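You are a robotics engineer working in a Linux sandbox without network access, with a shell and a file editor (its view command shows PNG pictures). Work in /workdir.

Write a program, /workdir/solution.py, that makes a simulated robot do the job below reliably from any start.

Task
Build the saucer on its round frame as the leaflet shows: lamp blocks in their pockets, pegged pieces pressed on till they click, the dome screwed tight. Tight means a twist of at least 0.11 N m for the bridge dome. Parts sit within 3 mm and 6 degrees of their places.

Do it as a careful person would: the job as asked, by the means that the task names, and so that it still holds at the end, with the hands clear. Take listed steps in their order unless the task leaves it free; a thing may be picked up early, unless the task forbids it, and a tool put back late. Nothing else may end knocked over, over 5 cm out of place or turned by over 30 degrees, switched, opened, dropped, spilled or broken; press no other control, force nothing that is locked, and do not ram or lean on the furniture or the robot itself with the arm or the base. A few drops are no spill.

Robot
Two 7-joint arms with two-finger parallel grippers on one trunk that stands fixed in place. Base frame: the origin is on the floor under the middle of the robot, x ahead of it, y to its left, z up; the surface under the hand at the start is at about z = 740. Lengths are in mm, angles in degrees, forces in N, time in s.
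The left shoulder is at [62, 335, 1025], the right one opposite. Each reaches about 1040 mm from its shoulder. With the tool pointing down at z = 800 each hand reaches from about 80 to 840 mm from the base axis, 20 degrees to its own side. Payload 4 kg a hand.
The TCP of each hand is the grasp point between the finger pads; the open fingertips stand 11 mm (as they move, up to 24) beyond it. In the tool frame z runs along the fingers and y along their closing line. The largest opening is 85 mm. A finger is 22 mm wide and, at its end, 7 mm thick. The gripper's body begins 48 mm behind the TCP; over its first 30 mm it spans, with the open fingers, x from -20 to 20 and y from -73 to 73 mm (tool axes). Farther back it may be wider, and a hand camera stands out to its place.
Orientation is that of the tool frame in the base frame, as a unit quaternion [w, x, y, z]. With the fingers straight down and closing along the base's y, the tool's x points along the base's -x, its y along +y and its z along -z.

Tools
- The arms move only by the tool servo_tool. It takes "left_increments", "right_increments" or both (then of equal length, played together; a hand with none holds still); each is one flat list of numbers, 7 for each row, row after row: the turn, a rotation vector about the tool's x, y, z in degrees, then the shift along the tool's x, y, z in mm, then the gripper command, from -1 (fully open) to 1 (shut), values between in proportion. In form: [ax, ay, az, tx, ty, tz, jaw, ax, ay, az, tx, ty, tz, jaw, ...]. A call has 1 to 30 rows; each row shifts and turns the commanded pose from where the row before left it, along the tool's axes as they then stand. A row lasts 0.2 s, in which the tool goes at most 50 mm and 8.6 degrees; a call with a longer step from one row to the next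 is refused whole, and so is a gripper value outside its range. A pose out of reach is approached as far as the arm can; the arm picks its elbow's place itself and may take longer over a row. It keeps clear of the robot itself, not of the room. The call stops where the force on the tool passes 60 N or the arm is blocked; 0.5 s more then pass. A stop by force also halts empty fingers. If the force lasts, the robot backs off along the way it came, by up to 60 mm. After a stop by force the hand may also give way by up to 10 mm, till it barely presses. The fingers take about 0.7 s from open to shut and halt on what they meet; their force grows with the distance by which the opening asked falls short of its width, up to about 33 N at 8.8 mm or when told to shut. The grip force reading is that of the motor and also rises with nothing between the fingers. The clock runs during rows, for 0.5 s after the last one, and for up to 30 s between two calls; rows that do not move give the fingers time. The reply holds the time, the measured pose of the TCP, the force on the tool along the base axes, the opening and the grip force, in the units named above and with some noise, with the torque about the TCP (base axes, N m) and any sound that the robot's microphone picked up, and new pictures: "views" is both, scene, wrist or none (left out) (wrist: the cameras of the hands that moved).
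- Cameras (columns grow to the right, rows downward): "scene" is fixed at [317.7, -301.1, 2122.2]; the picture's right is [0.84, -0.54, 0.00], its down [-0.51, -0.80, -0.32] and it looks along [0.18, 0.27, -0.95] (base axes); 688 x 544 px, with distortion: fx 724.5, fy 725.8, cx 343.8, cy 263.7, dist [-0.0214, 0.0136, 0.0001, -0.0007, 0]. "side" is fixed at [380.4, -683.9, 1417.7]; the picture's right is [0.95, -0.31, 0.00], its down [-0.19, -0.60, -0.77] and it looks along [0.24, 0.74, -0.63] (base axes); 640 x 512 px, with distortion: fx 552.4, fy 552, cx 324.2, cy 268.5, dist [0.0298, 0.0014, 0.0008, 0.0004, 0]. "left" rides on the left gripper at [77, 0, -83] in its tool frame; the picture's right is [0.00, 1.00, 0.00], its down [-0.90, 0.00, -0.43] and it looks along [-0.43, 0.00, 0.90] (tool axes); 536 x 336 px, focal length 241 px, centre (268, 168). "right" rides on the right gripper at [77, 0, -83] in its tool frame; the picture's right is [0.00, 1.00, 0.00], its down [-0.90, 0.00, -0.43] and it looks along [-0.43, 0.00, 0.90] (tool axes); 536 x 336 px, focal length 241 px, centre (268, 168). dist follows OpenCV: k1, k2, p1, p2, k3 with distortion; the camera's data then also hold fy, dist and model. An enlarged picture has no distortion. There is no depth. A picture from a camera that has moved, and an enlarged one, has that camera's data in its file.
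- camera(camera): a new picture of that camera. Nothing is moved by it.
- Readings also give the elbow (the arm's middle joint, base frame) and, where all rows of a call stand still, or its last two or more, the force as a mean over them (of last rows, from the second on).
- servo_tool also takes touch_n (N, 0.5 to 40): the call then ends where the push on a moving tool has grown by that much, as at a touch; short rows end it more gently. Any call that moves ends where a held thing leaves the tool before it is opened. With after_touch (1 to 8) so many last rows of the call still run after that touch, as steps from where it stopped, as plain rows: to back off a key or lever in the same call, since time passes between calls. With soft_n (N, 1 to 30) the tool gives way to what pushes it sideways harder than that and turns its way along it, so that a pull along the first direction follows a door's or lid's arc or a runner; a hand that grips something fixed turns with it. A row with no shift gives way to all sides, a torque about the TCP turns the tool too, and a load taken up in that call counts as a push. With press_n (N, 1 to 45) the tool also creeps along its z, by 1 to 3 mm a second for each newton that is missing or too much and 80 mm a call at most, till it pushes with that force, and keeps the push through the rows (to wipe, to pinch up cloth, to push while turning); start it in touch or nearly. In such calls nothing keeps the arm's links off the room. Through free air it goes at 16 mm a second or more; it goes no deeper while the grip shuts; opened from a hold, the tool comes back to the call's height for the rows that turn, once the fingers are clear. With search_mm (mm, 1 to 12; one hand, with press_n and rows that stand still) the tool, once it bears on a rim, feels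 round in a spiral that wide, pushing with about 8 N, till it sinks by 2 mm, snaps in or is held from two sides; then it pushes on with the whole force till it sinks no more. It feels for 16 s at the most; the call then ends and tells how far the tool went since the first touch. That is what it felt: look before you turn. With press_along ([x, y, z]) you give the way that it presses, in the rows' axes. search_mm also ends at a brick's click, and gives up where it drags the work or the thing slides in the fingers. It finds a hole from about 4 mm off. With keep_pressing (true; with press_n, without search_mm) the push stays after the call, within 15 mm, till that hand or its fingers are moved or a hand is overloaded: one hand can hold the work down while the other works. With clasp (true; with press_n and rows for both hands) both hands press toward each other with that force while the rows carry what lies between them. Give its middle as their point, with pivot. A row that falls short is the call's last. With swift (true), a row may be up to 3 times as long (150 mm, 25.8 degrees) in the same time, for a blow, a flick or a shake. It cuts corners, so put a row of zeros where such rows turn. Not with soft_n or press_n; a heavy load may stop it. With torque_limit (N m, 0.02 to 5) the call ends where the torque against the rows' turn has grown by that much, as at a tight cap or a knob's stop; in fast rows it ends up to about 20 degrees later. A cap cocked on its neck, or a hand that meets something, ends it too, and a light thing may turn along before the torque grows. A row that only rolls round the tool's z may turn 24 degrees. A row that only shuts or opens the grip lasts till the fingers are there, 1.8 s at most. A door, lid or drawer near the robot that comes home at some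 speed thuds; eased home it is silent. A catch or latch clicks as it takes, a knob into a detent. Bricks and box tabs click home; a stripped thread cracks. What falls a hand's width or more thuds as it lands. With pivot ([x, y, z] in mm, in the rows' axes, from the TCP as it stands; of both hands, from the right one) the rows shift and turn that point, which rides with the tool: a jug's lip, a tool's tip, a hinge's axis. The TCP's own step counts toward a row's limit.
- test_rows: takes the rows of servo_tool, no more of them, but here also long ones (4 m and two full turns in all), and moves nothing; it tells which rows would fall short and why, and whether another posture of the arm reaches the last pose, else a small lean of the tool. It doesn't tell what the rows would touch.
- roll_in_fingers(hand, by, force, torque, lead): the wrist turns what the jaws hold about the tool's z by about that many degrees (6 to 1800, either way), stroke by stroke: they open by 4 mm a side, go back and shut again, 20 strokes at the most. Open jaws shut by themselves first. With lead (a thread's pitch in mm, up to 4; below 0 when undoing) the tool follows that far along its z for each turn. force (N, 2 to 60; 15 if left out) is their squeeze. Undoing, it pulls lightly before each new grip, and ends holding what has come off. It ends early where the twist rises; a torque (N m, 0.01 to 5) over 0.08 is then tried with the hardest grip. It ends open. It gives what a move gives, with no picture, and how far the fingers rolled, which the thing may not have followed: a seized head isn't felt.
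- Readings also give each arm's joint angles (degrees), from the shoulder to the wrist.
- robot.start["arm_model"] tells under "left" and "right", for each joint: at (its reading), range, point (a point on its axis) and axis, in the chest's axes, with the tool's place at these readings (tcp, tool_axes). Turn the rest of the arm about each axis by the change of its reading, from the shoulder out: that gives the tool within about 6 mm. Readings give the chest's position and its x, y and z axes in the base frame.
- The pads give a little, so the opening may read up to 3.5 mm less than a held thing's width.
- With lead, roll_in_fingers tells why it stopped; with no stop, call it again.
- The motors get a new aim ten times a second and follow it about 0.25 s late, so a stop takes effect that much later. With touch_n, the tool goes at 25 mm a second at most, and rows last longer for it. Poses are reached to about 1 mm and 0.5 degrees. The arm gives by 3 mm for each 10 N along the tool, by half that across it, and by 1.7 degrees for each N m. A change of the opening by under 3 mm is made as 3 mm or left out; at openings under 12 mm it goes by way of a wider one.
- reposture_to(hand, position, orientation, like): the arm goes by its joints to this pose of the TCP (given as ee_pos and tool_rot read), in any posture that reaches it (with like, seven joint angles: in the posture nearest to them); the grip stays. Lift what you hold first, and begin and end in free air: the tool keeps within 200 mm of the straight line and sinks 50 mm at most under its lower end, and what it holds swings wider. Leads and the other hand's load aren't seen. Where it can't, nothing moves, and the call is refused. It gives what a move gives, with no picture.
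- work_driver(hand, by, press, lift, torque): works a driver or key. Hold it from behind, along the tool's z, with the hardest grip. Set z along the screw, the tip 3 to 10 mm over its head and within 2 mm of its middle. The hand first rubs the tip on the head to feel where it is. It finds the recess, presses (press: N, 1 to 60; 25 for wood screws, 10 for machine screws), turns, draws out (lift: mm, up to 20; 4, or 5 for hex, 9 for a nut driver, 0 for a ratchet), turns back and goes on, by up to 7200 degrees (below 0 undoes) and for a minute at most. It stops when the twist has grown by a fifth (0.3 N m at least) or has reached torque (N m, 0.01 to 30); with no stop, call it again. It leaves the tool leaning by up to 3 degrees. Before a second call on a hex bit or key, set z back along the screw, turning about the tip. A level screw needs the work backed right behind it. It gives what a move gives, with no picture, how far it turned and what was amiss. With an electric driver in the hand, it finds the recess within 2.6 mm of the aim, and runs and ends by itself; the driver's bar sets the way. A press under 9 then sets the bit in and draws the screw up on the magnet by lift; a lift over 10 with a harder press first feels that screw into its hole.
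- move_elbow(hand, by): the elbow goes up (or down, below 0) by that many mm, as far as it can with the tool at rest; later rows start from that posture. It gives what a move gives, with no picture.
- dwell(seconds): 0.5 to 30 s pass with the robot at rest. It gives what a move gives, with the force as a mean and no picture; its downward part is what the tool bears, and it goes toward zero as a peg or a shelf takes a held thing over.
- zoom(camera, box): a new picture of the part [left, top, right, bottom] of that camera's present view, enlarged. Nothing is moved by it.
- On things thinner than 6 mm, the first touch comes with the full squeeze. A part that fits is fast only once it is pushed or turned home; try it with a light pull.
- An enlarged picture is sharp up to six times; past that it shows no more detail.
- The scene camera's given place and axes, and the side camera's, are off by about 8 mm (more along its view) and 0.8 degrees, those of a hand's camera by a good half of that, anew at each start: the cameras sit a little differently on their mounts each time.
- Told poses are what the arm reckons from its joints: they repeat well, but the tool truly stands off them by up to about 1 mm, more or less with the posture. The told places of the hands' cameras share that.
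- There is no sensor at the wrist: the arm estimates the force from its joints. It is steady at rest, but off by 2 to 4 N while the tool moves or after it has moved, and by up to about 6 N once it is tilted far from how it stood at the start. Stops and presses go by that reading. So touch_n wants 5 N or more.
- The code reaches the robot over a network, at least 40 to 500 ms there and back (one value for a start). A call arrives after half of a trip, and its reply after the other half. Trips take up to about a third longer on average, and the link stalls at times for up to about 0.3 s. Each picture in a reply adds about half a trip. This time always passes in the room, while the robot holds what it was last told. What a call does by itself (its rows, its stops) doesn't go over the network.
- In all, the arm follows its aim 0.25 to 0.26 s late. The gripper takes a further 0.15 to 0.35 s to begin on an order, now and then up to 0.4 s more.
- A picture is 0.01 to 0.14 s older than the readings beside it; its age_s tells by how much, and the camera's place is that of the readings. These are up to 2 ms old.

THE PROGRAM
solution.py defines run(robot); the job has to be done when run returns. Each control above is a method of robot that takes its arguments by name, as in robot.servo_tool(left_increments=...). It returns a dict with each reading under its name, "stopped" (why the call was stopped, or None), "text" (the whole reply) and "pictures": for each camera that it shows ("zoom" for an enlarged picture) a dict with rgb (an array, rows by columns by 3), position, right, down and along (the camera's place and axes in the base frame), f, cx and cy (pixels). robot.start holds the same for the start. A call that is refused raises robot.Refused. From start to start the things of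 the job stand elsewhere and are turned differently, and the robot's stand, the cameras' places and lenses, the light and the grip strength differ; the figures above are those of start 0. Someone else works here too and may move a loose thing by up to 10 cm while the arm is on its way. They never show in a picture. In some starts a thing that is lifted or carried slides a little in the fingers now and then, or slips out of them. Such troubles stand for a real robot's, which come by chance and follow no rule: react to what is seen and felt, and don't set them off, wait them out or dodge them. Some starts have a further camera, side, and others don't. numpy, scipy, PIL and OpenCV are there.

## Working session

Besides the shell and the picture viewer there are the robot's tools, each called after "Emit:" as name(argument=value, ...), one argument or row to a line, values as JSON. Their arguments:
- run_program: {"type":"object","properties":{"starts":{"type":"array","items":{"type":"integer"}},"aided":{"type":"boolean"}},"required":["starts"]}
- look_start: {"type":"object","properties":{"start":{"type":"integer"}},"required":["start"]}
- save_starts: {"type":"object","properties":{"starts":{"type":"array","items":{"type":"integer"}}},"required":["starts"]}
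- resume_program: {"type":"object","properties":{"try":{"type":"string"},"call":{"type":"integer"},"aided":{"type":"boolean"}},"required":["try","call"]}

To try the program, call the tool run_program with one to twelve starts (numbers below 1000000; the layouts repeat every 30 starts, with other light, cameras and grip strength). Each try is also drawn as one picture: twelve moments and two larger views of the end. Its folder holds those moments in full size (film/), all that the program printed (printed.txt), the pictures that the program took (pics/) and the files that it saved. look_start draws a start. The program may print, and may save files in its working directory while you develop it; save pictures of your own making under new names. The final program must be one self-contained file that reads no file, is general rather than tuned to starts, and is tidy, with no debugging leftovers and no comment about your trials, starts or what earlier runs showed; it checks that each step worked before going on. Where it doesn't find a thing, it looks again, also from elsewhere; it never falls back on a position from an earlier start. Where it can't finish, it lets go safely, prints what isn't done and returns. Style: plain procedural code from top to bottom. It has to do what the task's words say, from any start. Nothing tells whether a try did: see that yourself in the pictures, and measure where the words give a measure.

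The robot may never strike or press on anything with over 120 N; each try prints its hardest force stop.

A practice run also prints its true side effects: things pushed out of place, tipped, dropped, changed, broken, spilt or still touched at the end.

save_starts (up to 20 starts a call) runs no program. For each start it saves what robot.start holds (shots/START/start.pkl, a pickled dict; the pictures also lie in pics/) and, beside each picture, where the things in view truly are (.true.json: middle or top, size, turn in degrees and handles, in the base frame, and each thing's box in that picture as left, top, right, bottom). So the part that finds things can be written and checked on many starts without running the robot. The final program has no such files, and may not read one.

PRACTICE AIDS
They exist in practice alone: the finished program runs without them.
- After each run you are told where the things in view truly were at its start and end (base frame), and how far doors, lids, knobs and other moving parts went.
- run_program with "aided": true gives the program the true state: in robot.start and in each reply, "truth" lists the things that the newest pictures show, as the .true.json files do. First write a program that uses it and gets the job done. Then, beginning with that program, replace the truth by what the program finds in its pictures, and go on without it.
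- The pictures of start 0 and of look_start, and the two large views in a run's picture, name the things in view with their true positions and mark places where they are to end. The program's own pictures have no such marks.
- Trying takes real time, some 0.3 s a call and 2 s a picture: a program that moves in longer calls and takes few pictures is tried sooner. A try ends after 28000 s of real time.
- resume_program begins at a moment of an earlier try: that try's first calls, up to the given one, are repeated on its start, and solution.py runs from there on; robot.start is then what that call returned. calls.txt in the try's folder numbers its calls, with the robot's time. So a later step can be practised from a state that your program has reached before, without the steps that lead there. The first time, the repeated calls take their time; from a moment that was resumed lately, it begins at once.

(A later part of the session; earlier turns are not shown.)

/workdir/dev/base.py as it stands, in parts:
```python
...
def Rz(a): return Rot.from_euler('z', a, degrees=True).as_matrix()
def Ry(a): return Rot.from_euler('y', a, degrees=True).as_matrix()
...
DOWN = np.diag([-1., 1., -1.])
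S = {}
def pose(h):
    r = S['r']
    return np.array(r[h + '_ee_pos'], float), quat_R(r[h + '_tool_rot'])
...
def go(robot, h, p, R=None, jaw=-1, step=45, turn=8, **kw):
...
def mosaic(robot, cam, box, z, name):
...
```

View /workdir/v/leaf.png

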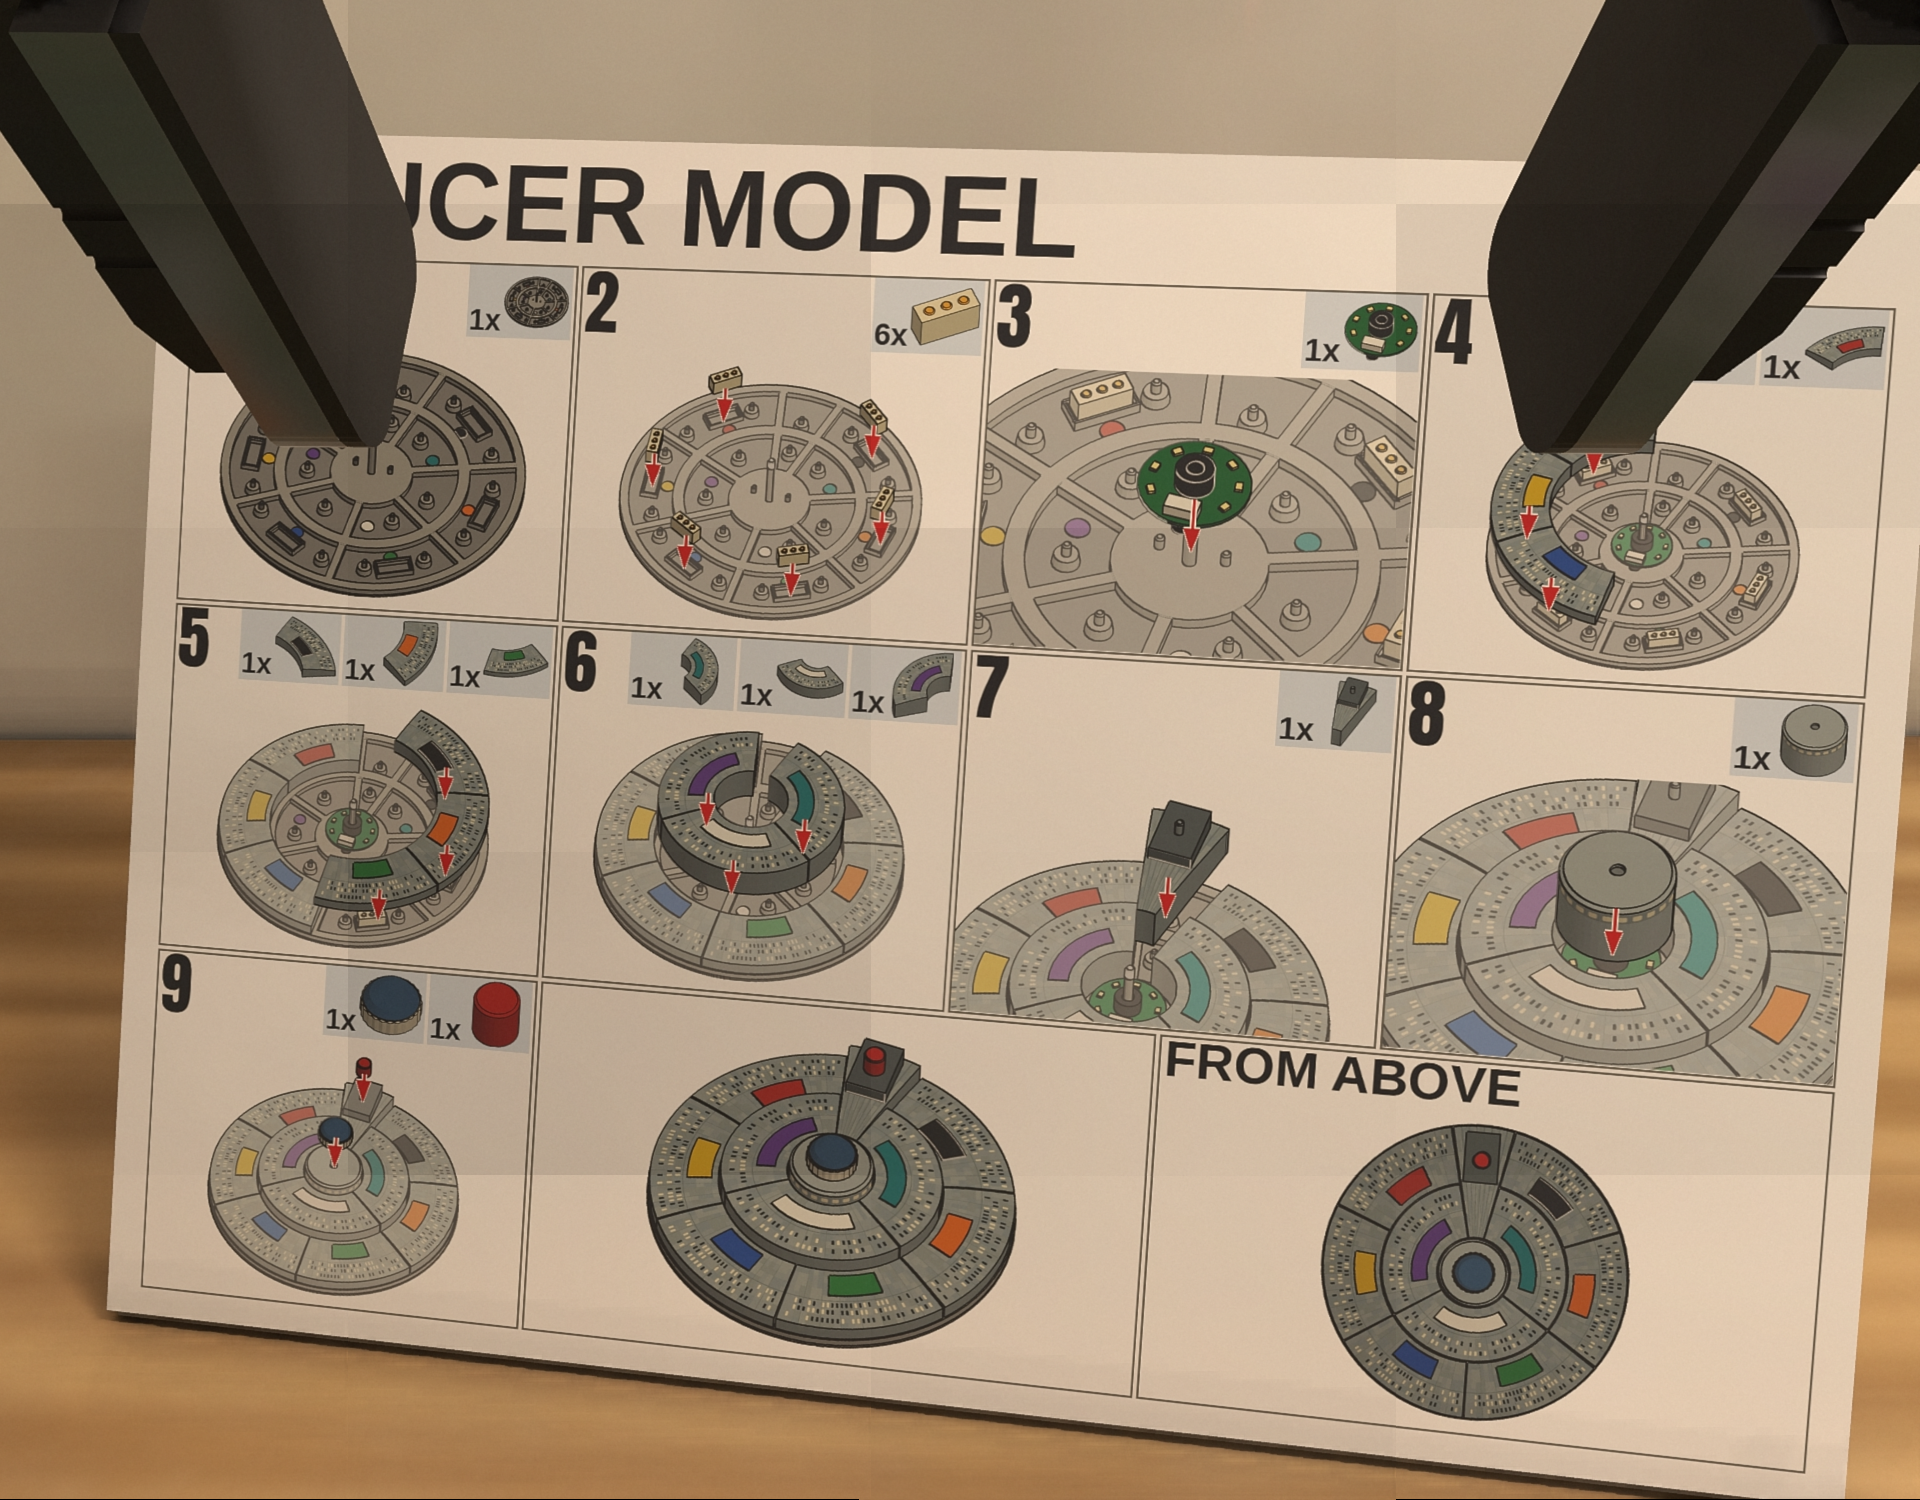

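View /workdir/runs/004_start7/frame.png

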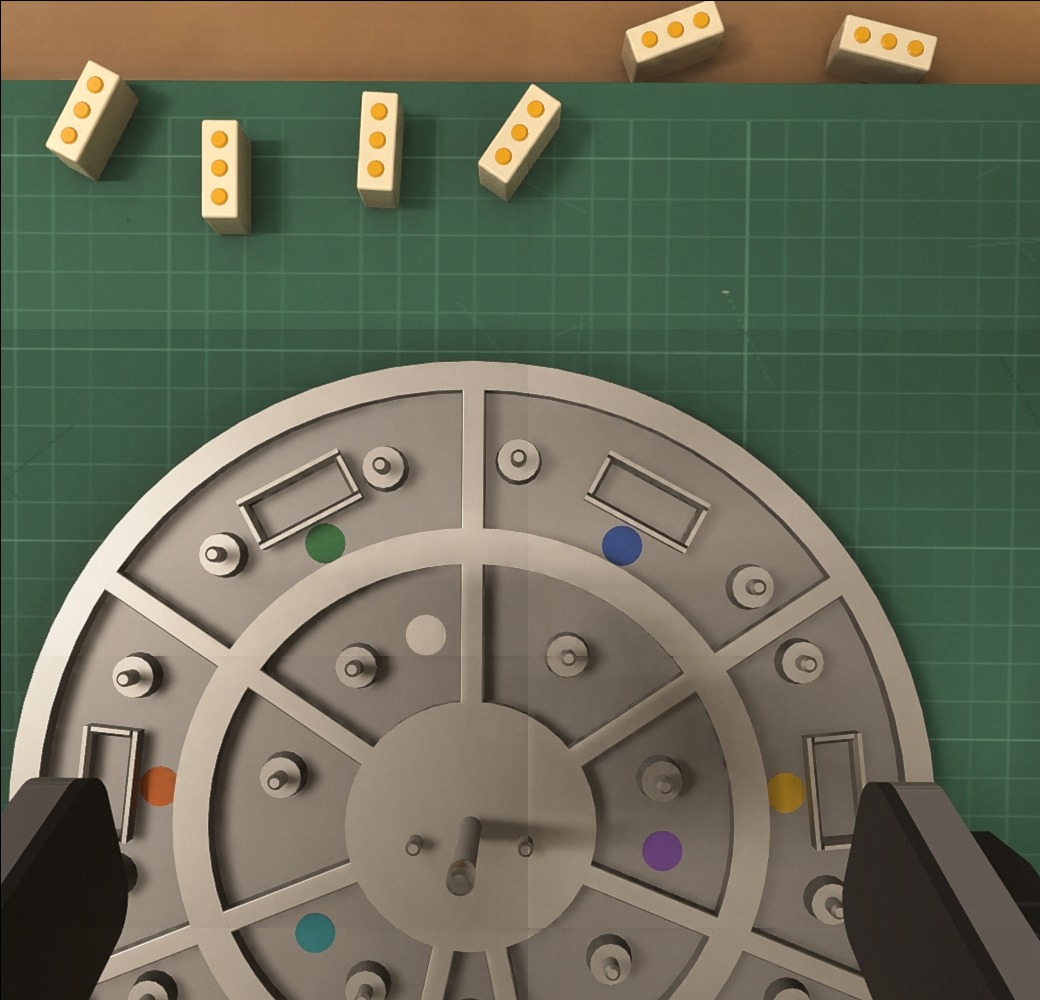

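```bash
cd /workdir; cat >> dev/base.py <<'EOF'
CAMP = np.array([77., 0, -83]); CAMA = np.array([-0.4306, 0, 0.9026])
def project(p, X):
    d = np.asarray(X, float) - p['position']
    z = d @ p['along']
    return np.stack([p['cx'] + p['f'] * (d @ p['right']) / z, p['cy'] + p['f'] * (d @ p['down']) / z], -1)
def hand_cam(h):
    p, R = pose(h)
    return dict(position=p + R @ CAMP, along=R @ CAMA, right=R[:, 1], down=np.cross(R @ CAMA, R[:, 1]), f=240.7, cx=268, cy=168)
def zoom_at(robot, h, X, rad, name=None):
    c = hand_cam(h)
    u, v = project(c, X)
    r = rad * 240.7 / ((np.array(X) - c['position']) @ c['along'])
    hh = min(168, max(28, r)); w = hh * 536 / 336
    u = np.clip(u, w, 536 - w); v = np.clip(v, hh, 336 - hh)
    S['r0'] = robot.zoom(camera=h, box=[float(u - w), float(v - hh), float(u + w), float(v + hh)])
    p = S['r0']['pictures']['zoom']
    if name:
        cv2.imwrite(name + '.png', p['rgb'][:, :, ::-1]); pickle.dump((p, S['r']), open(name + '.pkl', 'wb'))
    return p
def look_from(robot, h, X, dist, yaw, tilt, up=10):
    R = Rz(yaw) @ Ry(tilt) @ DOWN
    a = R @ Ry(up) @ CAMA
    go(robot, h, np.array(X) - dist * a - R @ CAMP, R)
    S['r'] = robot.dwell(seconds=0.5)
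EOF
cat dev/base.py > solution.py; cat >> solution.py <<'EOF'
def run(robot):
    S['r'] = robot.start
    go(robot, 'left', [450, 450, 1050], DOWN)
    r = go(robot, 'right', [560, -330, 950], DOWN, views='wrist')
    for i in range(8):
        r = robot.dwell(seconds=0.5); print(r['time'], r['right_ee_pos'], r['right_tool_rot'], r['right_ft_force'])
    mosaic(robot, 'right', [100, 0, 400, 220], 3, 'parts')
    F = [555, -38, 755]
    for i, (yaw, tilt) in enumerate([(0, 0), (60, 0), (120, 0), (-40, 0), (0, -25)]):
        look_from(robot, 'right', F, 250, yaw, tilt, 12)
        mosaic(robot, 'right', [134, 0, 402, 224], 4, 'frame%d' % i)
EOF
```

```text
(no output)
```

Emit:
run_program(
  starts=[7],
)

```text
start 7: the program ran to its end; ended at 37 s after 69 calls; force stops 0; side effects: none; picture: runs/005_start7/film.png
truly, at the start (base frame, mm): window lamp block middle [369.0, 65.0, 746.0], turned -104.0 degrees; window lamp block middle [399.0, -64.0, 756.0], turned -3.0 degrees; window lamp block middle [397.0, -29.0, 756.0], turned 146.0 degrees; window lamp block middle [366.0, 11.0, 746.0], turned -70.0 degrees; window lamp block middle [406.0, -103.0, 756.0], turned 0.0 degrees; window lamp block middle [392.0, -137.0, 756.0], turned -27.0 degrees; bridge tower middle [610.0, -446.0, 768.0], turned 175.0 degrees; red hatch deck panel middle [538.0, 174.0, 757.0], turned -126.0 degrees; yellow hatch deck panel middle [405.0, 359.0, 757.0], turned -127.0 degrees; blue hatch deck panel middle [733.0, 300.0, 753.0], turned 6.0 degrees; green hatch deck panel middle [536.0, 318.0, 757.0], turned 64.0 degrees; orange hatch deck panel middle [688.0, 144.0, 757.0], turned 74.0 degrees; black hatch deck panel middle [440.0, 170.0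, 757.0], turned -53.0 degrees; purple band hull piece middle [637.0, -255.0, 764.0], turned -155.0 degrees; white band hull piece middle [417.0, -249.0, 764.0], turned -55.0 degrees; teal band hull piece middle [537.0, -255.0, 764.0], turned -22.0 degrees
truly, at the end (base frame, mm): window lamp block middle [369.0, 65.0, 746.0], turned -104.0 degrees; window lamp block middle [399.0, -64.0, 756.0], turned -3.0 degrees; window lamp block middle [397.0, -29.0, 756.0], turned 146.0 degrees; window lamp block middle [366.0, 11.0, 746.0], turned -70.0 degrees; window lamp block middle [406.0, -103.0, 756.0], turned 0.0 degrees; window lamp block middle [392.0, -137.0, 756.0], turned -27.0 degrees; bridge tower middle [610.0, -446.0, 768.0], turned 175.0 degrees; red hatch deck panel middle [538.0, 174.0, 757.0], turned -126.0 degrees; yellow hatch deck panel middle [405.0, 359.0, 757.0], turned -127.0 degrees; blue hatch deck panel middle [733.0, 300.0, 753.0], turned 6.0 degrees; green hatch deck panel middle [536.0, 318.0, 757.0], turned 64.0 degrees; orange hatch deck panel middle [688.0, 144.0, 757.0], turned 74.0 degrees; black hatch deck panel middle [440.0, 170.0, 757.0], turned -53.0 degrees; purple band hull piece middle [637.0, -255.0, 764.0], turned -155.0 degrees; white band hull piece middle [417.0, -249.0, 764.0], turned -55.0 degrees; teal band hull piece middle [537.0, -255.0, 764.0], turned -22.0 degrees
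go left [ 450  450 1050] err [ 0.1 -1.   0.4] [ 0.11 -0.11  0.  ] None [-58.8, 24.7, -62.0, 88.1, 22.0, 80.4, 175.2]
go right [ 560 -330  950] err [ 0.6  0.  -0.6] [0.11 0.11 0.  ] None [-29.3, 40.9, -52.9, 82.1, 32.8, 73.3, 153.8]
4.6 [560.3, -329.6, 949.8] [0.0, 0.0, 1.0, 0.0] [-1.3, -1.2, -0.9]
5.7 [560.3, -329.6, 949.7] [0.0, 0.0, 1.0, 0.0] [-1.1, -1.3, -0.7]
6.8 [560.3, -329.6, 949.7] [0.0, 0.0, 1.0, 0.0] [-1.2, -1.4, -0.7]
7.8 [560.3, -329.6, 949.7] [0.0, 0.0, 1.0, 0.0] [-1.2, -1.3, -0.8]
8.9 [560.3, -329.6, 949.7] [0.0, 0.0, 1.0, 0.0] [-1.2, -1.2, -0.7]
10.0 [560.3, -329.6, 949.7] [0.0, 0.0, 1.0, 0.0] [-1.2, -1.4, -0.7]
11.1 [560.3, -329.6, 949.7] [0.0, 0.0, 1.0, 0.0] [-1.2, -1.3, -0.7]
12.1 [560.3, -329.6, 949.7] [0.0, 0.0, 1.0, 0.0] [-1.2, -1.4, -0.8]
go right [573.6 -38.  915.1] err [-0.3 -0.7  0.6] [0. 0. 0.] None [9.8, 51.7, -45.9, 63.6, 35.2, 77.6, 129.0]
go right [564.3 -21.9 915.1] err [ 0.8 -0.7 -0.6] [-0.1  -0.06  0.1 ] None [5.0, 63.4, -75.3, 63.1, 60.0, 90.1, 175.5]
go right [545.7 -21.9 915.1] err [15.6  1.1 -0.6] [ -0.22  -0.15 -52.59] None [6.9, 80.8, -110.6, 63.7, 90.8, 112.6, 175.4]
go right [569.3 -50.  915.1] err [-0.1 -0.3 -0.7] [-0.19 -0.18 -0.24] None [0.5, 69.4, -88.8, 66.0, 70.9, 97.2, 72.3]
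go right [504.2 -38.  908. ] err [-0.5 -0.3  0.3] [ 0.45 -0.07  0.1 ] None [-0.9, 62.6, -88.3, 103.2, 88.3, 87.1, 77.6]
```

View /workdir/runs/005_start7/frame0.png

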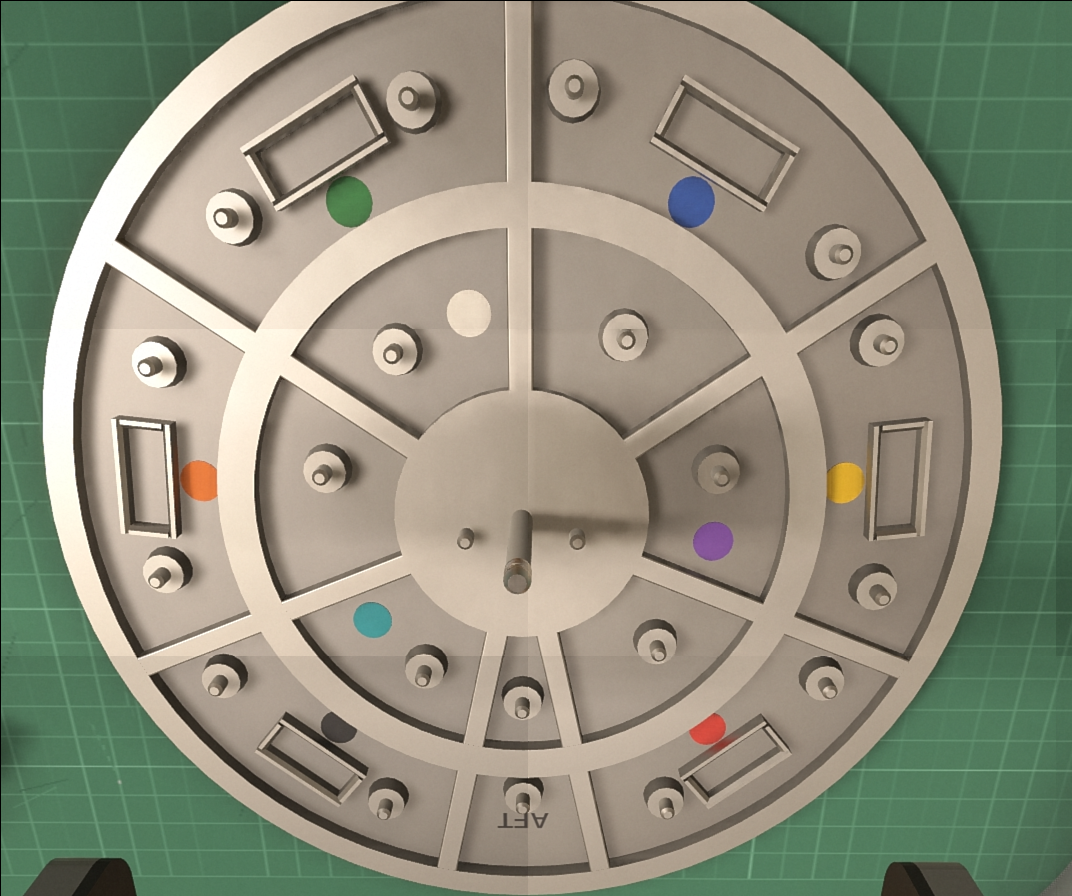

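View /workdir/runs/005_start7/parts.png

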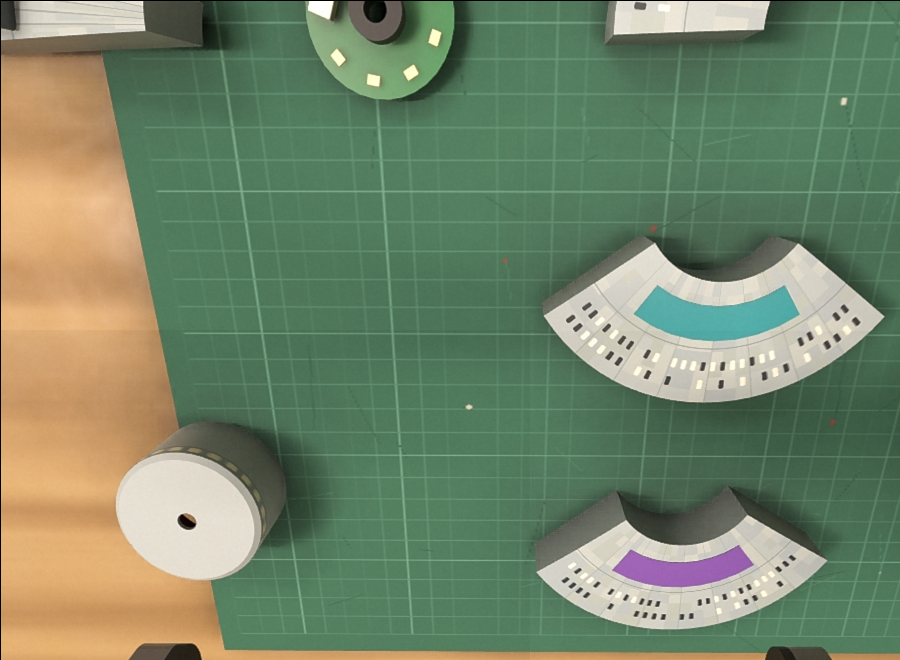

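View /workdir/runs/005_start7/frame4.png

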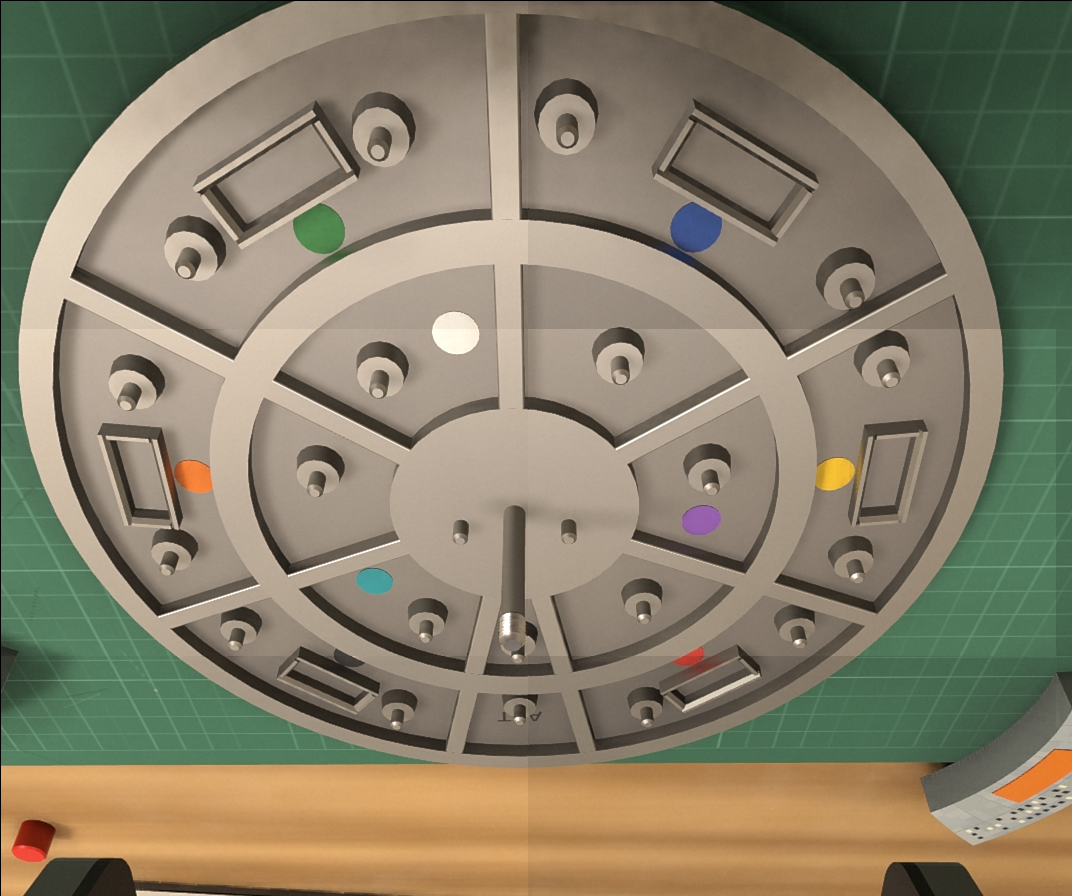

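```bash
cd /workdir; cat > dev/geo.py <<'EOF'
import numpy as np, cv2, pickle
def ray(p,u,v):
    d=p['along']+p['right']*(u-p['cx'])/p['f']+p['down']*(v-p['cy'])/p['f']; return d
def hit(p,u,v,z):
    d=ray(p,u,v); return p['position']+d*(z-p['position'][2])/d[2]
EOF
python3 -c "
import sys; sys.path.insert(0,'dev')
from geo import *
s=pickle.load(open('shots/7/start.pkl','rb'))
p=s['pictures']['scene']
for n,(u,v,z) in dict(board=(1189-688,319,758),wedge=(1243-688,325,780),dome=(1158-688,188,750),beacon=(1128-688,180,746),frame=(1032-688,258,758)).items(): print(n,hit(p,u,v,z))
"
cat dev/base.py > solution.py; cat >> solution.py <<'EOF'
def run(robot):
    S['r'] = robot.start
    go(robot, 'left', [450, 450, 1050], DOWN)
    r = go(robot, 'right', [520, -330, 950], DOWN)
    for name, X, rad in [('board', [428, -352, 758], 36), ('wedge', [415, -450, 765], 50), ('tower', [610, -446, 770], 40), ('dome', [712, -305, 748], 25), ('beacon', [732, -243, 745], 20), ('teal', [537, -255, 770], 45),('lamp', [399, -64, 757], 18)]:
        for i, (yaw, tilt) in enumerate([(0, 15), (-80, -30), (0, -35)]):
            look_from(robot, 'right', X, 190, yaw, tilt, 5)
            robot.dwell(seconds=0.5)
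            zoom_at(robot, 'right', X, rad, name + str(i))
EOF
```

```text
board [ 411.77058435 -363.35687874  758.        ]
wedge [ 397.72591324 -466.71680479  780.        ]
dome [ 701.83475279 -307.2957145   750.        ]
beacon [ 720.43618541 -242.9111668   746.        ]
frame [532.92570033 -38.58700028 758.        ]
```

```bash
cd /workdir; sed -i 's/\[428, -352, 758\]/[423, -362, 758]/; s/\[415, -450, 765\]/[412, -455, 765]/' solution.py
```

```text
(no output)
```

Emit:
run_program(
  starts=[7],
)

```text
start 7: the program ran to its end; ended at 113 s after 86 calls; force stops 0; side effects: none; picture: runs/006_start7/film.png
truly, at the start (base frame, mm): window lamp block middle [369.0, 65.0, 746.0], turned -104.0 degrees; window lamp block middle [399.0, -64.0, 756.0], turned -3.0 degrees; window lamp block middle [397.0, -29.0, 756.0], turned 146.0 degrees; window lamp block middle [366.0, 11.0, 746.0], turned -70.0 degrees; window lamp block middle [406.0, -103.0, 756.0], turned 0.0 degrees; window lamp block middle [392.0, -137.0, 756.0], turned -27.0 degrees; bridge tower middle [610.0, -446.0, 768.0], turned 175.0 degrees; red hatch deck panel middle [538.0, 174.0, 757.0], turned -126.0 degrees; yellow hatch deck panel middle [405.0, 359.0, 757.0], turned -127.0 degrees; blue hatch deck panel middle [733.0, 300.0, 753.0], turned 6.0 degrees; green hatch deck panel middle [536.0, 318.0, 757.0], turned 64.0 degrees; orange hatch deck panel middle [688.0, 144.0, 757.0], turned 74.0 degrees; black hatch deck panel middle [440.0, 170.0, 757.0], turned -53.0 degrees; purple band hull piece middle [637.0, -255.0, 764.0], turned -155.0 degrees; white band hull piece middle [417.0, -249.0, 764.0], turned -55.0 degrees; teal band hull piece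 middle [537.0, -255.0, 764.0], turned -22.0 degrees
truly, at the end (base frame, mm): window lamp block middle [369.0, 65.0, 746.0], turned -104.0 degrees; window lamp block middle [399.0, -64.0, 756.0], turned -3.0 degrees; window lamp block middle [397.0, -29.0, 756.0], turned 146.0 degrees; window lamp block middle [366.0, 11.0, 746.0], turned -70.0 degrees; window lamp block middle [406.0, -103.0, 756.0], turned 0.0 degrees; window lamp block middle [392.0, -137.0, 756.0], turned -27.0 degrees; bridge tower middle [610.0, -446.0, 768.0], turned 175.0 degrees; red hatch deck panel middle [538.0, 174.0, 757.0], turned -126.0 degrees; yellow hatch deck panel middle [405.0, 359.0, 757.0], turned -127.0 degrees; blue hatch deck panel middle [733.0, 300.0, 753.0], turned 6.0 degrees; green hatch deck panel middle [536.0, 318.0, 757.0], turned 64.0 degrees; orange hatch deck panel middle [688.0, 144.0, 757.0], turned 74.0 degrees; black hatch deck panel middle [440.0, 170.0, 757.0], turned -53.0 degrees; purple band hull piece middle [637.0, -255.0, 764.0], turned -155.0 degrees; white band hull piece middle [417.0, -249.0, 764.0], turned -55.0 degrees; teal band hull piece middle [537.0, -255.0, 764.0], turned -22.0 degrees
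one [-32.9, 47.1, -48.8, 95.7, 33.2, 69.9, 152.8]
go right [ 416.3 -324.1  845.5] err [-0.  -0.3  0.5] [-0.17 -0.14 -0.14] None [20.1, 30.7, -7.3, 120.4, 45.5, 48.9, 36.5]
go right [ 377.1 -362.   841.8] err [19.7 19.   2. ] [  1.65   2.34 -39.42] None [-2.2, 26.9, -32.9, 144.9, 95.6, 43.2, 23.5]
go right [ 446.7 -455.   854. ] err [-0.3 -0.2  0.2] [ 0.33 -0.41 -0.16] None [-50.3, 54.5, -64.3, 94.5, 45.9, 79.5, 154.0]
go right [ 405.3 -417.1  852.5] err [ 0.3 -0.2  0.8] [0.01 0.21 0.2 ] None [-4.9, 28.2, -21.3, 126.7, 59.3, 48.0, 36.5]
go right [ 366.1 -455.   848.8] err [23.7 22.8  2.2] [  2.27   2.61 -48.44] None [-27.0, 26.3, -40.5, 145.1, 98.9, 42.7, 30.1]
go right [ 644.7 -446.   859. ] err [ 0.1 -0.2 -0.7] [-0.11  0.29  0.01] None [-24.9, 71.9, -63.9, 39.9, 55.9, 103.3, 169.4]
go right [ 603.3 -408.1  857.5] err [0.1 0.3 1. ] [0.21 0.01 0.  ] None [-16.3, 51.3, -43.9, 87.4, 66.7, 74.9, 50.2]
go right [ 564.1 -446.   853.8] err [-0.2  0.1 -0.4] [-0.11 -0.17 -0.03] None [-54.6, 41.5, -50.5, 123.2, 115.4, 20.3, 91.2]
go right [ 746.7 -305.   837. ] err [-17.6 -12.7   1.8] [ 0.03 -4.9   0.23] None [-1.2, 79.6, -51.9, 7.2, 50.3, 106.0, 175.5]
go right [ 705.3 -267.1  835.5] err [ 0.2 -0.7  0.3] [ 0.04  0.11 -0.2 ] None [9.9, 63.3, -24.8, 52.1, 51.8, 81.4, 61.7]
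go right [ 666.1 -305.   831.8] err [-0.9 -0.1 -0.6] [-0.22 -0.17 -0.07] None [-16.2, 43.2, -29.3, 108.9, 105.3, 20.3, 80.7]
go right [ 766.7 -243.   834. ] err [-19.1 -10.8  -0.1] [-0.08 -9.38  0.24] None [3.3, 78.1, -41.0, 10.4, 39.1, 99.6, 170.1]
go right [ 725.3 -205.1  832.5] err [ 0.3 -0.5 -1.3] [-0.06  0.13  0.22] None [20.3, 69.3, -11.7, 35.4, 39.8, 86.2, 68.4]
go right [ 686.1 -243.   828.8] err [-1.   0.7  0. ] [ 0.18 -0.02 -0.18] None [4.0, 42.0, -10.4, 103.8, 92.4, 12.4, 81.6]
go right [ 571.7 -255.   859. ] err [-0.1  1.2  0.3] [ 0.34  0.06 -0.04] None [-13.1, 57.1, -46.0, 67.2, 31.5, 83.6, 150.3]
go right [ 530.3 -217.1  857.5] err [-0.2 -0.6  1.5] [ 0.07 -0.16  0.04] None [22.7, 43.0, -13.3, 89.6, 40.0, 67.5, 44.4]
go right [ 491.1 -255.   853.8] err [0.4 0.2 0.1] [-0.37  0.45 -0.36] None [-2.0, 26.7, -24.1, 137.5, 127.7, 26.0, 38.8]
go right [433.7 -64.  846. ] err [-2.  -0.7  1.1] [ 0.01 -0.18  0.11] None [6.3, 49.4, -43.6, 86.2, 23.7, 67.9, 127.0]
go right [392.3 -26.1 844.5] err [-0.5  0.3 -0.1] [-0.02 -0.05  0.17] None [51.4, 47.3, -8.5, 82.6, 26.6, 75.9, 29.2]
go right [353.1 -64.  840.8] err [-0.7 -0.4  0.1] [-0.03 -0.17  0.11] None [61.4, 28.6, -6.5, 134.9, 88.9, 34.9, 29.7]
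```

```bash
cd /workdir; cat > dev/tile.py <<'EOF'
import sys, cv2, numpy as np
out, cols, *fs = sys.argv[1:]
cols=int(cols)
ims=[cv2.imread(f) for f in fs]
H=max(i.shape[0] for i in ims); W=max(i.shape[1] for i in ims)
rows=(len(ims)+cols-1)//cols
m=np.zeros((rows*H,cols*W,3),np.uint8)
for k,i in enumerate(ims):
    y,x=k//cols*H,k%cols*W
    m[y:y+i.shape[0],x:x+i.shape[1]]=i
cv2.imwrite(out,m)
EOF
d=$(ls -d runs/* | tail -1); python3 dev/tile.py v/a.png 3 $d/board?.png $d/wedge?.png $d/tower?.png $d/dome?.png;  python3 dev/tile.py v/b.png 3 $d/beacon?.png $d/teal?.png $d/lamp?.png
```

```text
(no output)
```

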